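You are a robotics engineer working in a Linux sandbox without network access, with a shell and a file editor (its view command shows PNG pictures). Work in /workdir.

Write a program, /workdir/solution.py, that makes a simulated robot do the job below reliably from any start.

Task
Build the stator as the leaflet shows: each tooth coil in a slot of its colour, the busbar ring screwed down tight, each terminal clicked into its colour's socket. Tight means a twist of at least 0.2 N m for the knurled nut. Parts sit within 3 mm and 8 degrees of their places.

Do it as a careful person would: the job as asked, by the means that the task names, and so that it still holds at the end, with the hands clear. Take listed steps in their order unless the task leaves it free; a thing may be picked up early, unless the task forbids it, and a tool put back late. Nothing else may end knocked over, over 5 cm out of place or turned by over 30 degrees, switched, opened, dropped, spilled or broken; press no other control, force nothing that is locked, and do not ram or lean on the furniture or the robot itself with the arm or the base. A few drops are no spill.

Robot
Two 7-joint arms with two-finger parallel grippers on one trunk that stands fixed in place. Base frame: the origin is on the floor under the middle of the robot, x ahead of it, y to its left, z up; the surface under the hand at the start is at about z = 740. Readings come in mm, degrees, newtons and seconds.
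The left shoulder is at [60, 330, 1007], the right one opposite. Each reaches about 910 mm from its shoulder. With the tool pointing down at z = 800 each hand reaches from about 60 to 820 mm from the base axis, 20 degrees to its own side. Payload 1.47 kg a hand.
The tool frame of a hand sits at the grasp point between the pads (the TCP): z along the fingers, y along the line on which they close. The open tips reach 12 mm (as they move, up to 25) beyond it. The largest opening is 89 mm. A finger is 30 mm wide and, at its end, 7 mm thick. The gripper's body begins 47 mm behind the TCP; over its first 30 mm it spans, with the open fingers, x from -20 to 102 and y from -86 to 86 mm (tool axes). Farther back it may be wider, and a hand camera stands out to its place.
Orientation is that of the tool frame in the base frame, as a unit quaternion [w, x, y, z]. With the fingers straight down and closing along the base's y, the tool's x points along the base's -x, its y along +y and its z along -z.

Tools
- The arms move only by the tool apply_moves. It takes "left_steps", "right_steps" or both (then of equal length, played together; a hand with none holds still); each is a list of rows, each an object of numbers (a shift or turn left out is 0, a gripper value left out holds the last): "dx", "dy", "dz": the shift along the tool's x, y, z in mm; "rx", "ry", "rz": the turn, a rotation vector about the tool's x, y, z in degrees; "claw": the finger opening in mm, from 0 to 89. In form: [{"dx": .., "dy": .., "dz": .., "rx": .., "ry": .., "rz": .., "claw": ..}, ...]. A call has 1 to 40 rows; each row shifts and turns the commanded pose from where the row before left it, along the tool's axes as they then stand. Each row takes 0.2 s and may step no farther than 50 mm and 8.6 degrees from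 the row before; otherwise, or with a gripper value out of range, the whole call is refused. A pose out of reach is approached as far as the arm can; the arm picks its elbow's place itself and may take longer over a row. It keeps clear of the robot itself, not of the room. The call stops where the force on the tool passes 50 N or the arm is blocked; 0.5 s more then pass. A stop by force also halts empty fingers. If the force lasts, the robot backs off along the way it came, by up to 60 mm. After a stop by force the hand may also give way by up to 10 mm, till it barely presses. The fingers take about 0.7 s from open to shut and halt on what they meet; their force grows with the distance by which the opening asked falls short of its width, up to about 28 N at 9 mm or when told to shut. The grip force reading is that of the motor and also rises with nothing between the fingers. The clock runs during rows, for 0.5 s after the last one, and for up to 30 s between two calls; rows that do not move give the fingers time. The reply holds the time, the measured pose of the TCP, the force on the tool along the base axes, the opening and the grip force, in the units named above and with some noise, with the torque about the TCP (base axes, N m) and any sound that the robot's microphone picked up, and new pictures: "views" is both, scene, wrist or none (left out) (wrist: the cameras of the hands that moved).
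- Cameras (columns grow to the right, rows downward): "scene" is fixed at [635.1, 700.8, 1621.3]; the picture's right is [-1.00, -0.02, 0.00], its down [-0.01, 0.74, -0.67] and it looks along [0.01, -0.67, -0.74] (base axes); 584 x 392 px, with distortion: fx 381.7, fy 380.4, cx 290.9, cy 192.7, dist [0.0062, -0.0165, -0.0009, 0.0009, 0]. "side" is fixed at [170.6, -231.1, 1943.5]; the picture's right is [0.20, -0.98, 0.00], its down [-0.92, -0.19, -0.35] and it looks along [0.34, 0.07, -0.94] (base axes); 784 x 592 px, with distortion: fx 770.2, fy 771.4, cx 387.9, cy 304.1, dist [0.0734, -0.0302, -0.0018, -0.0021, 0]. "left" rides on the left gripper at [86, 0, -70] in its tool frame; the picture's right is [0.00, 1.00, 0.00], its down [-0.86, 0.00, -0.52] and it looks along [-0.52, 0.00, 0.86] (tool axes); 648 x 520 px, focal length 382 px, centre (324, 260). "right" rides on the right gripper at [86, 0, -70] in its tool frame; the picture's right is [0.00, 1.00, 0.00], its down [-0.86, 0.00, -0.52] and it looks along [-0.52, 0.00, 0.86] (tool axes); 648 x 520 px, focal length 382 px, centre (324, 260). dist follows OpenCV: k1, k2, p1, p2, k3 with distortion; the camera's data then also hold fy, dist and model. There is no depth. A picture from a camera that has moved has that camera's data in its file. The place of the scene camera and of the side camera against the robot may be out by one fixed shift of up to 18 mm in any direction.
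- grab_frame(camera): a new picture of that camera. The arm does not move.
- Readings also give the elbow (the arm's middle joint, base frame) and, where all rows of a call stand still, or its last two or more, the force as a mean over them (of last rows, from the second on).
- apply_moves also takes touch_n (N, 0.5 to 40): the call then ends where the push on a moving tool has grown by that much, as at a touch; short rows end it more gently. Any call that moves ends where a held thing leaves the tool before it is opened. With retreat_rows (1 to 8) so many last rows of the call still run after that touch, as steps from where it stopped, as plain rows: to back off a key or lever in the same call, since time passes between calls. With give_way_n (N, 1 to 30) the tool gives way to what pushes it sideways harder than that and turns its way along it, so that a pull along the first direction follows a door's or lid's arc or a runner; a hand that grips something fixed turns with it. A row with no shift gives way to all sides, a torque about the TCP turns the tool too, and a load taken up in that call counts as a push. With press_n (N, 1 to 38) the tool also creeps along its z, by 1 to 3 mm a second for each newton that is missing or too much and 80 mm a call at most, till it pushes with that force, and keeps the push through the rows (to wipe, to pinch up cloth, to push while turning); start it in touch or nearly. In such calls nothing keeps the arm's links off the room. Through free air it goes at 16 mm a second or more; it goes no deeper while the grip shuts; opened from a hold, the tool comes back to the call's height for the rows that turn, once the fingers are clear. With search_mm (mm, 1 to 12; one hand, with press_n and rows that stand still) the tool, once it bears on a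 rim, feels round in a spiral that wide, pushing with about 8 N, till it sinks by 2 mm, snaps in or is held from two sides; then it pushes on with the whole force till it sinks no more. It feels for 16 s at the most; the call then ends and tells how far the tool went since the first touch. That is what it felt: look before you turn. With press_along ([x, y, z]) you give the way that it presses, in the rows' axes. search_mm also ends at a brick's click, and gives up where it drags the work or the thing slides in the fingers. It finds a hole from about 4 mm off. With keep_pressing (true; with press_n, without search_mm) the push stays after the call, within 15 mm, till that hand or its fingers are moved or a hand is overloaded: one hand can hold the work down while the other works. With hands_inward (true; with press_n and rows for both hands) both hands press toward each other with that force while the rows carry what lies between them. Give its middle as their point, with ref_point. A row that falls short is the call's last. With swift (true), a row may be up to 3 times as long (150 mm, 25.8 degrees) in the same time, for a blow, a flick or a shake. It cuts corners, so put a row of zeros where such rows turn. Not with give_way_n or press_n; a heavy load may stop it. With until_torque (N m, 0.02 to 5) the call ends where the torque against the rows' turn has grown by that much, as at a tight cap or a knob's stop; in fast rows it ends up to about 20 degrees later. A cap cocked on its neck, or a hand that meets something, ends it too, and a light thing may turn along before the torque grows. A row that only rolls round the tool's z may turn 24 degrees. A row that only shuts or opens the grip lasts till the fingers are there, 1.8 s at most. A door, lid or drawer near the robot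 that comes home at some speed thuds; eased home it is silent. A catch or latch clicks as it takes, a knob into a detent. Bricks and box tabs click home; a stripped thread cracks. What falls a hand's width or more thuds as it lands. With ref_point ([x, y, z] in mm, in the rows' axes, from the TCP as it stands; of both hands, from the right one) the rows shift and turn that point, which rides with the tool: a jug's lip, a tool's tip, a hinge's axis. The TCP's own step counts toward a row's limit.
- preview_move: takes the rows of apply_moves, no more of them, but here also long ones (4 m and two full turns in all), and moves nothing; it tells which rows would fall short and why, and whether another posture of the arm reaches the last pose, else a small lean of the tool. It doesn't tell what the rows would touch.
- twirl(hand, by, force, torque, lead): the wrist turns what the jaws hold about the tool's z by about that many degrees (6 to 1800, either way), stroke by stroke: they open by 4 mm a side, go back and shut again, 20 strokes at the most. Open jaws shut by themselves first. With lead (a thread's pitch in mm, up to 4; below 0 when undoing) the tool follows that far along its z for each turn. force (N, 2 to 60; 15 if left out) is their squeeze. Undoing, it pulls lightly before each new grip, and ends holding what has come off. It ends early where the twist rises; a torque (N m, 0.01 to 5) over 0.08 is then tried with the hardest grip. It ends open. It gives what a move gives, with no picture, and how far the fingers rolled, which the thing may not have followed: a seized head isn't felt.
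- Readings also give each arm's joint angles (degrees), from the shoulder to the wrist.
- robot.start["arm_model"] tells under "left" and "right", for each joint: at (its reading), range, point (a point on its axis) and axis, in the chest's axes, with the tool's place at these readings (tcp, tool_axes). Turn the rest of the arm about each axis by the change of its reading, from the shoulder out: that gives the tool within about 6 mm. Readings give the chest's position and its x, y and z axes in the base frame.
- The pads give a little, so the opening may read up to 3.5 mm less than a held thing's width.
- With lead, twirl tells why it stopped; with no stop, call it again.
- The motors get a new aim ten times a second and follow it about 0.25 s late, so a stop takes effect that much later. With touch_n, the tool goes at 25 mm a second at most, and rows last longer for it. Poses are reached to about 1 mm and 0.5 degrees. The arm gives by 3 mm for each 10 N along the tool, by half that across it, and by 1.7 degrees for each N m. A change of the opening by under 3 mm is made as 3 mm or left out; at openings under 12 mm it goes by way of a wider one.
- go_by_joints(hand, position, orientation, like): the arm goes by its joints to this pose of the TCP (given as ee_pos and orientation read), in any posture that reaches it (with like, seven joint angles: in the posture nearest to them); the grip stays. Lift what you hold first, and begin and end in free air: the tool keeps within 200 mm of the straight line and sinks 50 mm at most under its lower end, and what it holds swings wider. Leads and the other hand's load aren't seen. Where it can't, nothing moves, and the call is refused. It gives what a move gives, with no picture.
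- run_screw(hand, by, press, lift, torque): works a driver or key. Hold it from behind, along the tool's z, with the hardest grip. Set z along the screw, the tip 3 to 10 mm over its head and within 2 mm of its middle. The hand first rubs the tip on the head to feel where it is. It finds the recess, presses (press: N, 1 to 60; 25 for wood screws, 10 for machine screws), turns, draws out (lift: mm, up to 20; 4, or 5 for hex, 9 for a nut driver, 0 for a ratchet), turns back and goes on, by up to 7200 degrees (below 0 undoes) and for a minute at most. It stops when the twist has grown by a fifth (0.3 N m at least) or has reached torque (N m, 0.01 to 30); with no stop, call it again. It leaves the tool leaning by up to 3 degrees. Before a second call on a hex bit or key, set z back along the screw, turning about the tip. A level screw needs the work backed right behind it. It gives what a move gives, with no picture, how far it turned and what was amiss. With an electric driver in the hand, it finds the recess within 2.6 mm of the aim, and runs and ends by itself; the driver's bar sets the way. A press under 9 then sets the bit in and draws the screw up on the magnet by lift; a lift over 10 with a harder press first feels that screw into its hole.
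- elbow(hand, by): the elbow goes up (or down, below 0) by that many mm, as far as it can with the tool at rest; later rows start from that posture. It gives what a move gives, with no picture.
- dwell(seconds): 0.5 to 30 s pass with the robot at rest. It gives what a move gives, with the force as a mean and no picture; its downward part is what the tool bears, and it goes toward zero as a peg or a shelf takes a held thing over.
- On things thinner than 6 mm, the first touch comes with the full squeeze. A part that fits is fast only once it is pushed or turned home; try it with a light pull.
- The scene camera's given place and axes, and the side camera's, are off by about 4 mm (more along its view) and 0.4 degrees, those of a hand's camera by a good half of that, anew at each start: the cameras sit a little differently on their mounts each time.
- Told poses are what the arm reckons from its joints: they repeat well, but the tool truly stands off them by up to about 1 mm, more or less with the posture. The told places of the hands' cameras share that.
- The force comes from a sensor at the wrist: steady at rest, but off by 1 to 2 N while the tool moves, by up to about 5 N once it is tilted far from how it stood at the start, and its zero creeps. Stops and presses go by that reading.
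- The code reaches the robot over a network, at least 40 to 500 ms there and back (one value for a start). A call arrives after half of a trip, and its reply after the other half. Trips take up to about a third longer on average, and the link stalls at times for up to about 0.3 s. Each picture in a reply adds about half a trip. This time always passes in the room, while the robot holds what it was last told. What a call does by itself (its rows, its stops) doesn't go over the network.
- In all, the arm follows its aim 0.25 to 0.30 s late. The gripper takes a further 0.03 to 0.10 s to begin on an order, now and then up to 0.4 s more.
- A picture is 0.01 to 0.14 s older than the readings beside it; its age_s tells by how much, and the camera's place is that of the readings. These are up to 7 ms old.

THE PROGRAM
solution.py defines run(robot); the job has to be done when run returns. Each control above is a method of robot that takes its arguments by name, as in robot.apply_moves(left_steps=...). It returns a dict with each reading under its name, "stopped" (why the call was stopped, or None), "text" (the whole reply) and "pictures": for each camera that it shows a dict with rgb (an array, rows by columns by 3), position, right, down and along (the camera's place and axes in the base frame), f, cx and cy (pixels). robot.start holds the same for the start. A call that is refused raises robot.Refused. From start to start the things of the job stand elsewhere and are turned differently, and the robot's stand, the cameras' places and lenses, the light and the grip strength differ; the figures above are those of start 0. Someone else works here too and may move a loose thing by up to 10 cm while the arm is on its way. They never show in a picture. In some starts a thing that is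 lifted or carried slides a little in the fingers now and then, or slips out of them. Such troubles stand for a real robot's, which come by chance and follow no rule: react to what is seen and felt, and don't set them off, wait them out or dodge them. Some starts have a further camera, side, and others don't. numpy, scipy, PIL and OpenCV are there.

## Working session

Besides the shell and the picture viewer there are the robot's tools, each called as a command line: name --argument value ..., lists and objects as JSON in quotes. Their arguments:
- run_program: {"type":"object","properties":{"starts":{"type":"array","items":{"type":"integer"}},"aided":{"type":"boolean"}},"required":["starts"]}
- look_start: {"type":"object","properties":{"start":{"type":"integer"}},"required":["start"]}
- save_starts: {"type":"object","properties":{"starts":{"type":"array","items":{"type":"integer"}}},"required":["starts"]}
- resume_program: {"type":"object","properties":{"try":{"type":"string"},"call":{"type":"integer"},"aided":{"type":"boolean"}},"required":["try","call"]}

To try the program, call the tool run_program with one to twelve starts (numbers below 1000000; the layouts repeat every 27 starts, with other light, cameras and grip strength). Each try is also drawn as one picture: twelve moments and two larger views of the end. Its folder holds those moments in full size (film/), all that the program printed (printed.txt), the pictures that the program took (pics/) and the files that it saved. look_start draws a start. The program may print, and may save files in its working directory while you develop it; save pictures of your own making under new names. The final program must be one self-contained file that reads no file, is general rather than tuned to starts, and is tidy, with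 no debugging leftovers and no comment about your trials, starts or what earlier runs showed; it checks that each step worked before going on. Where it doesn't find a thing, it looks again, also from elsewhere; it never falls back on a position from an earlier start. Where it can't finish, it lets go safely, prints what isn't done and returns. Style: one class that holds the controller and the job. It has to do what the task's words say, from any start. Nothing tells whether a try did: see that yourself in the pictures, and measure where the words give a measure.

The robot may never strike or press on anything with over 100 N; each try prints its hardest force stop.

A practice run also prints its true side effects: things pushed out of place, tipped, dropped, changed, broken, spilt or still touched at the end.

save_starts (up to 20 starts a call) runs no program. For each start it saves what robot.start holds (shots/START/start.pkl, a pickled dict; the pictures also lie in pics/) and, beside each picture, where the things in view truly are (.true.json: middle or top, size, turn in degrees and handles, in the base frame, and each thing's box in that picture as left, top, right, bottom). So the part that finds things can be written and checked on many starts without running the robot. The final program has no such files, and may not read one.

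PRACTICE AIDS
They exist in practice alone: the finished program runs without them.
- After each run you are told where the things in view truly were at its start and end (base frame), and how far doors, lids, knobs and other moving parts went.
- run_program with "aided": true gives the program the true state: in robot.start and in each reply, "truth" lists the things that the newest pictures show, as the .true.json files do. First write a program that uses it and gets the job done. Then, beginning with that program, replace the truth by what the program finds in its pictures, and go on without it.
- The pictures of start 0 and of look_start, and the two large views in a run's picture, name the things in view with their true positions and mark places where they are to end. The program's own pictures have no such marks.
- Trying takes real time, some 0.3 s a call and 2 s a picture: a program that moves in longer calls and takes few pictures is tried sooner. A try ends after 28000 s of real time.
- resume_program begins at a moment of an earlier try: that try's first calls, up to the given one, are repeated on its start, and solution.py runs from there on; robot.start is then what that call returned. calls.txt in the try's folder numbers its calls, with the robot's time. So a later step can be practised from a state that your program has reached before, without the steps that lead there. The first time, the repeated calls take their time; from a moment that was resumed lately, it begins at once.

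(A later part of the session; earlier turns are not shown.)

View /tmp/m.png

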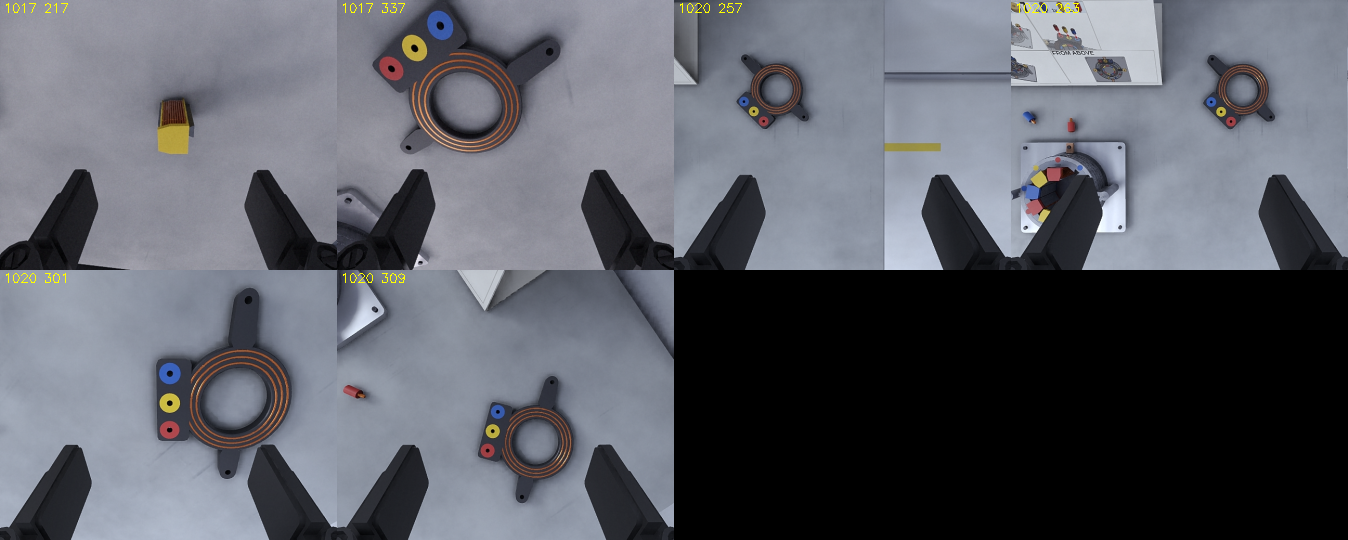

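run_program --starts '[1022,1023,1024,1025,1026]'

```text
start 1022: the program ran to its end; ended at 1207 s after 418 calls; force stops 0; side effects: none; picture: runs/042_start1022/film.png
truly, at the start (base frame, mm): red tooth coil middle [706.0, -35.0, 771.0], turned -59.0 degrees; yellow tooth coil middle [556.0, -254.0, 771.0], turned -78.0 degrees; blue tooth coil middle [511.0, 437.0, 771.0], turned -147.0 degrees; red tooth coil middle [445.0, -310.0, 771.0], turned 137.0 degrees; yellow tooth coil middle [561.0, 247.0, 771.0], turned -130.0 degrees; blue tooth coil middle [631.0, 379.0, 771.0], turned -6.0 degrees; red tooth coil middle [416.0, 102.0, 771.0], turned -128.0 degrees; yellow tooth coil middle [720.0, 47.0, 771.0], turned 92.0 degrees; blue tooth coil middle [736.0, -142.0, 771.0], turned 149.0 degrees; busbar ring middle [778.0, -338.0, 746.0], turned -67.0 degrees; knurled nut middle [492.0, 383.0, 747.0], turned -85.0 degrees; knurled nut middle [703.0, 401.0, 747.0], turned -74.0 degrees; red terminal middle [836.0, 349.0, 747.0], turned 77.0 degrees; yellow terminal middle [761.0, 137.0, 747.0], turned 96.0 degrees; blue terminal middle [651.0, 302.0, 747.0], turned -29.0 degrees
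truly, at the end (base frame, mm): red tooth coil middle [626.0, 0.0, 785.0], turned 1.0 degrees; yellow tooth coil middle [588.0, -45.0, 785.0], turned -80.0 degrees; blue tooth coil middle [537.0, -16.0, 785.0], turned -160.0 degrees; red tooth coil middle [557.0, 40.0, 785.0], turned 120.0 degrees; yellow tooth coil middle [537.0, 16.0, 785.0], turned 160.0 degrees; blue tooth coil middle [588.0, 46.0, 785.0], turned 80.0 degrees; red tooth coil middle [557.0, -40.0, 785.0], turned -120.0 degrees; yellow tooth coil middle [615.0, 30.0, 785.0], turned 40.0 degrees; blue tooth coil middle [615.0, -29.0, 785.0], turned -40.0 degrees; busbar ring middle [594.0, -4.0, 822.0], turned -90.0 degrees; knurled nut middle [580.0, -100.0, 835.0], turned -150.0 degrees; knurled nut middle [580.0, 90.0, 835.0], turned -128.0 degrees; red terminal middle [653.0, 33.0, 835.0], turned 66.0 degrees; yellow terminal middle [653.0, 1.0, 835.0], turned 98.0 degrees; blue terminal middle [653.0, -31.0, 835.0], turned 56.0 degrees
Trouble: the terminal slipped out of the fingers
The stator is built.

start 1023: the program ran to its end; ended at 1408 s after 470 calls; force stops 0; side effects: none; picture: runs/042_start1023/film.png
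truly, at the start (base frame, mm): red tooth coil middle [371.0, 192.0, 771.0], turned -12.0 degrees; yellow tooth coil middle [542.0, -399.0, 771.0], turned 130.0 degrees; blue tooth coil middle [600.0, 455.0, 771.0], turned 33.0 degrees; red tooth coil middle [601.0, -266.0, 771.0], turned -32.0 degrees; yellow tooth coil middle [572.0, 210.0, 771.0], turned -145.0 degrees; blue tooth coil middle [858.0, 277.0, 771.0], turned -155.0 degrees; red tooth coil middle [417.0, 39.0, 771.0], turned 76.0 degrees; yellow tooth coil middle [755.0, 0.0, 771.0], turned -49.0 degrees; blue tooth coil middle [741.0, -176.0, 771.0], turned -79.0 degrees; busbar ring middle [722.0, -461.0, 746.0], turned 134.0 degrees; knurled nut middle [647.0, 71.0, 747.0], turned -165.0 degrees; knurled nut middle [630.0, 287.0, 747.0], turned 173.0 degrees; red terminal middle [526.0, 137.0, 747.0], turned -160.0 degrees; yellow terminal middle [783.0, 273.0, 747.0], turned -8.0 degrees; blue terminal middle [797.0, 236.0, 747.0], turned -165.0 degrees
truly, at the end (base frame, mm): red tooth coil middle [557.0, -140.0, 785.0], turned -122.0 degrees; yellow tooth coil middle [537.0, -84.0, 785.0], turned 160.0 degrees; blue tooth coil middle [588.0, -54.0, 785.0], turned 81.0 degrees; red tooth coil middle [626.0, -99.0, 785.0], turned -2.0 degrees; yellow tooth coil middle [616.0, -70.0, 785.0], turned 40.0 degrees; blue tooth coil middle [537.0, -116.0, 785.0], turned -162.0 degrees; red tooth coil middle [557.0, -60.0, 785.0], turned 121.0 degrees; yellow tooth coil middle [588.0, -145.0, 785.0], turned -81.0 degrees; blue tooth coil middle [615.0, -130.0, 785.0], turned -39.0 degrees; busbar ring middle [593.0, -104.0, 822.0], turned -90.0 degrees; knurled nut middle [580.0, -10.0, 835.0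], turned 154.0 degrees; knurled nut middle [580.0, -200.0, 835.0], turned 47.0 degrees; red terminal middle [652.0, -67.0, 835.0], turned 89.0 degrees; yellow terminal middle [652.0, -99.0, 835.0], turned 128.0 degrees; blue terminal middle [652.0, -131.0, 835.0], turned -111.0 degrees
Trouble: the coil slipped out of the fingers
Trouble: the coil slipped out of the fingers
The stator is built.

start 1024: the program ran to its end; ended at 1476 s after 459 calls; force stops 0; side effects: none; picture: runs/042_start1024/film.png
truly, at the start (base frame, mm): red tooth coil middle [584.0, 283.0, 771.0], turned 61.0 degrees; yellow tooth coil middle [549.0, -304.0, 771.0], turned -82.0 degrees; blue tooth coil middle [500.0, 404.0, 771.0], turned -33.0 degrees; red tooth coil middle [637.0, -284.0, 771.0], turned 155.0 degrees; yellow tooth coil middle [686.0, 145.0, 771.0], turned 24.0 degrees; blue tooth coil middle [653.0, 219.0, 771.0], turned 8.0 degrees; red tooth coil middle [593.0, 85.0, 771.0], turned -139.0 degrees; yellow tooth coil middle [853.0, 223.0, 771.0], turned 118.0 degrees; blue tooth coil middle [512.0, -457.0, 771.0], turned -168.0 degrees; busbar ring middle [757.0, -405.0, 746.0], turned -85.0 degrees; knurled nut middle [480.0, 74.0, 747.0], turned -99.0 degrees; knurled nut middle [734.0, 262.0, 747.0], turned -132.0 degrees; red terminal middle [738.0, 344.0, 747.0], turned -151.0 degrees; yellow terminal middle [811.0, -18.0, 747.0], turned 2.0 degrees; blue terminal middle [596.0, 201.0, 747.0], turned -58.0 degrees
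truly, at the end (base frame, mm): red tooth coil middle [676.0, -100.0, 785.0], turned 0.0 degrees; yellow tooth coil middle [638.0, -145.0, 785.0], turned -78.0 degrees; blue tooth coil middle [587.0, -116.0, 785.0], turned -160.0 degrees; red tooth coil middle [607.0, -59.0, 785.0], turned 120.0 degrees; yellow tooth coil middle [665.0, -70.0, 785.0], turned 40.0 degrees; blue tooth coil middle [638.0, -55.0, 785.0], turned 80.0 degrees; red tooth coil middle [607.0, -140.0, 785.0], turned -121.0 degrees; yellow tooth coil middle [586.0, -84.0, 785.0], turned 160.0 degrees; blue tooth coil middle [665.0, -129.0, 785.0], turned -41.0 degrees; busbar ring middle [643.0, -105.0, 822.0], turned -90.0 degrees; knurled nut middle [630.0, -10.0, 835.0], turned -118.0 degrees; knurled nut middle [630.0, -200.0, 835.0], turned 139.0 degrees; red terminal middle [702.0, -68.0, 835.0], turned 109.0 degrees; yellow terminal middle [702.0, -100.0, 835.0], turned 144.0 degrees; blue terminal middle [702.0, -132.0, 835.0], turned 104.0 degrees
Trouble: the coil does not lie as it was last seen
Trouble: the coil does not lie as it was last seen
The stator is built.

start 1025: the program ran to its end; ended at 1435 s after 604 calls; force stops 0; side effects: none; picture: runs/042_start1025/film.png
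truly, at the start (base frame, mm): red tooth coil middle [472.0, 25.0, 771.0], turned 154.0 degrees; yellow tooth coil middle [675.0, -7.0, 771.0], turned 14.0 degrees; blue tooth coil middle [445.0, 438.0, 771.0], turned 178.0 degrees; red tooth coil middle [733.0, 93.0, 771.0], turned -134.0 degrees; yellow tooth coil middle [445.0, 646.0, 771.0], turned -5.0 degrees; blue tooth coil middle [583.0, 488.0, 771.0], turned 11.0 degrees; red tooth coil middle [728.0, 212.0, 771.0], turned -102.0 degrees; yellow tooth coil middle [540.0, 628.0, 771.0], turned -71.0 degrees; blue tooth coil middle [356.0, 4.0, 771.0], turned -57.0 degrees; busbar ring middle [649.0, -172.0, 746.0], turned -133.0 degrees; knurled nut middle [698.0, 582.0, 747.0], turned 13.0 degrees; knurled nut middle [567.0, 352.0, 747.0], turned 87.0 degrees; red terminal middle [778.0, 178.0, 747.0], turned -125.0 degrees; yellow terminal middle [823.0, 461.0, 747.0], turned -106.0 degrees; blue terminal middle [607.0, 585.0, 747.0], turned -117.0 degrees
truly, at the end (base frame, mm): red tooth coil middle [557.0, 160.0, 785.0], turned -120.0 degrees; yellow tooth coil middle [615.0, 230.0, 785.0], turned 41.0 degrees; blue tooth coil middle [588.0, 245.0, 785.0], turned 80.0 degrees; red tooth coil middle [556.0, 240.0, 785.0], turned 119.0 degrees; yellow tooth coil middle [537.0, 216.0, 785.0], turned 161.0 degrees; blue tooth coil middle [615.0, 170.0, 785.0], turned -39.0 degrees; red tooth coil middle [626.0, 200.0, 785.0], turned 0.0 degrees; yellow tooth coil middle [588.0, 155.0, 785.0], turned -80.0 degrees; blue tooth coil middle [537.0, 184.0, 785.0], turned -160.0 degrees; busbar ring middle [593.0, 195.0, 822.0], turned -90.0 degrees; knurled nut middle [580.0, 100.0, 835.0], turned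 -60.0 degrees; knurled nut middle [580.0, 290.0, 835.0], turned -8.0 degrees; red terminal middle [652.0, 232.0, 835.0], turned 97.0 degrees; yellow terminal middle [652.0, 200.0, 835.0], turned 43.0 degrees; blue terminal middle [652.0, 168.0, 835.0], turned -79.0 degrees
Trouble: the coil slipped out of the fingers
Trouble: the coil slipped out of the fingers
Trouble: the coil slipped out of the fingers
Trouble: the coil does not lie as it was last seen
Trouble: the coil does not lie as it was last seen
Trouble: the ring slipped out of the fingers
Trouble: the terminal slipped out of the fingers
Trouble: the terminal does not go into its place
The stator is built.

start 1026: the program ran to its end; ended at 1128 s after 445 calls; force stops 0; side effects: none; picture: runs/042_start1026/film.png
truly, at the start (base frame, mm): red tooth coil middle [773.0, 2.0, 771.0], turned -135.0 degrees; yellow tooth coil middle [440.0, -283.0, 771.0], turned 118.0 degrees; blue tooth coil middle [519.0, 333.0, 771.0], turned 179.0 degrees; red tooth coil middle [456.0, -123.0, 771.0], turned 55.0 degrees; yellow tooth coil middle [509.0, 176.0, 771.0], turned 2.0 degrees; blue tooth coil middle [681.0, 292.0, 771.0], turned 106.0 degrees; red tooth coil middle [785.0, 90.0, 771.0], turned 74.0 degrees; yellow tooth coil middle [591.0, 181.0, 771.0], turned -169.0 degrees; blue tooth coil middle [481.0, -345.0, 771.0], turned -112.0 degrees; busbar ring middle [736.0, -505.0, 746.0], turned 120.0 degrees; knurled nut middle [637.0, 379.0, 747.0], turned -25.0 degrees; knurled nut middle [628.0, 241.0, 747.0], turned 174.0 degrees; red terminal middle [563.0, 72.0, 747.0], turned 112.0 degrees; yellow terminal middle [542.0, 250.0, 747.0], turned 89.0 degrees; blue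 terminal middle [592.0, 330.0, 747.0], turned -77.0 degrees
truly, at the end (base frame, mm): red tooth coil middle [557.0, -140.0, 785.0], turned -121.0 degrees; yellow tooth coil middle [536.0, -84.0, 785.0], turned 159.0 degrees; blue tooth coil middle [537.0, -116.0, 785.0], turned -160.0 degrees; red tooth coil middle [557.0, -60.0, 785.0], turned 119.0 degrees; yellow tooth coil middle [588.0, -145.0, 785.0], turned -79.0 degrees; blue tooth coil middle [588.0, -54.0, 785.0], turned 79.0 degrees; red tooth coil middle [626.0, -100.0, 785.0], turned 0.0 degrees; yellow tooth coil middle [616.0, -70.0, 785.0], turned 40.0 degrees; blue tooth coil middle [616.0, -130.0, 785.0], turned -39.0 degrees; busbar ring middle [593.0, -104.0, 822.0], turned -90.0 degrees; knurled nut middle [580.0, -10.0, 835.0], turned -82.0 degrees; knurled nut middle [580.0, -200.0, 835.0], turned 46.0 degrees; red terminal middle [652.0, -67.0, 835.0], turned 75.0 degrees; yellow terminal middle [652.0, -99.0, 835.0], turned 23.0 degrees; blue terminal middle [652.0, -131.0, 835.0], turned -164.0 degrees
Trouble: the coil slipped out of the fingers
Trouble: the coil slipped out of the fingers
Trouble: the coil slipped out of the fingers
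Trouble: the terminal slipped out of the fingers
The stator is built.
```

```bash
cd /workdir && cmp solution.py runs/042_start1026/solution.py && cmp solution.py runs/041_start1010/solution.py && echo same-as-tested; grep -n -E "open\(|pickle|truth|imread|dbg|^class |^def run|^import|^from" solution.py; cat runs/04[12]_start*/printed.txt | sort | uniq -c | sort -rn; echo tries with slips: $(grep -l slipped runs/04[12]_start*/printed.txt | wc -l)
```

```text
same-as-tested
8:import itertools
9:from collections import Counter
10:from functools import cmp_to_key
11:from types import SimpleNamespace as Record
13:import cv2
14:import numpy as np
15:from scipy.ndimage import map_coordinates, maximum_filter1d
16:from scipy.optimize import least_squares
17:from scipy.spatial.transform import Rotation
154:class StatorBuilder:
1649:def run(robot):
     17 Trouble: the coil slipped out of the fingers
     17 The stator is built.
      7 Trouble: the coil does not lie as it was last seen
      4 Trouble: the terminal slipped out of the fingers
      2 Trouble: a finger met something on its way down to the ring
      1 Trouble: the terminal has shifted in the fingers
      1 Trouble: the terminal does not go into its place
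      1 Trouble: the ring slipped out of the fingers
      1 Trouble: the nut slipped out of the fingers
tries with slips: 9
```

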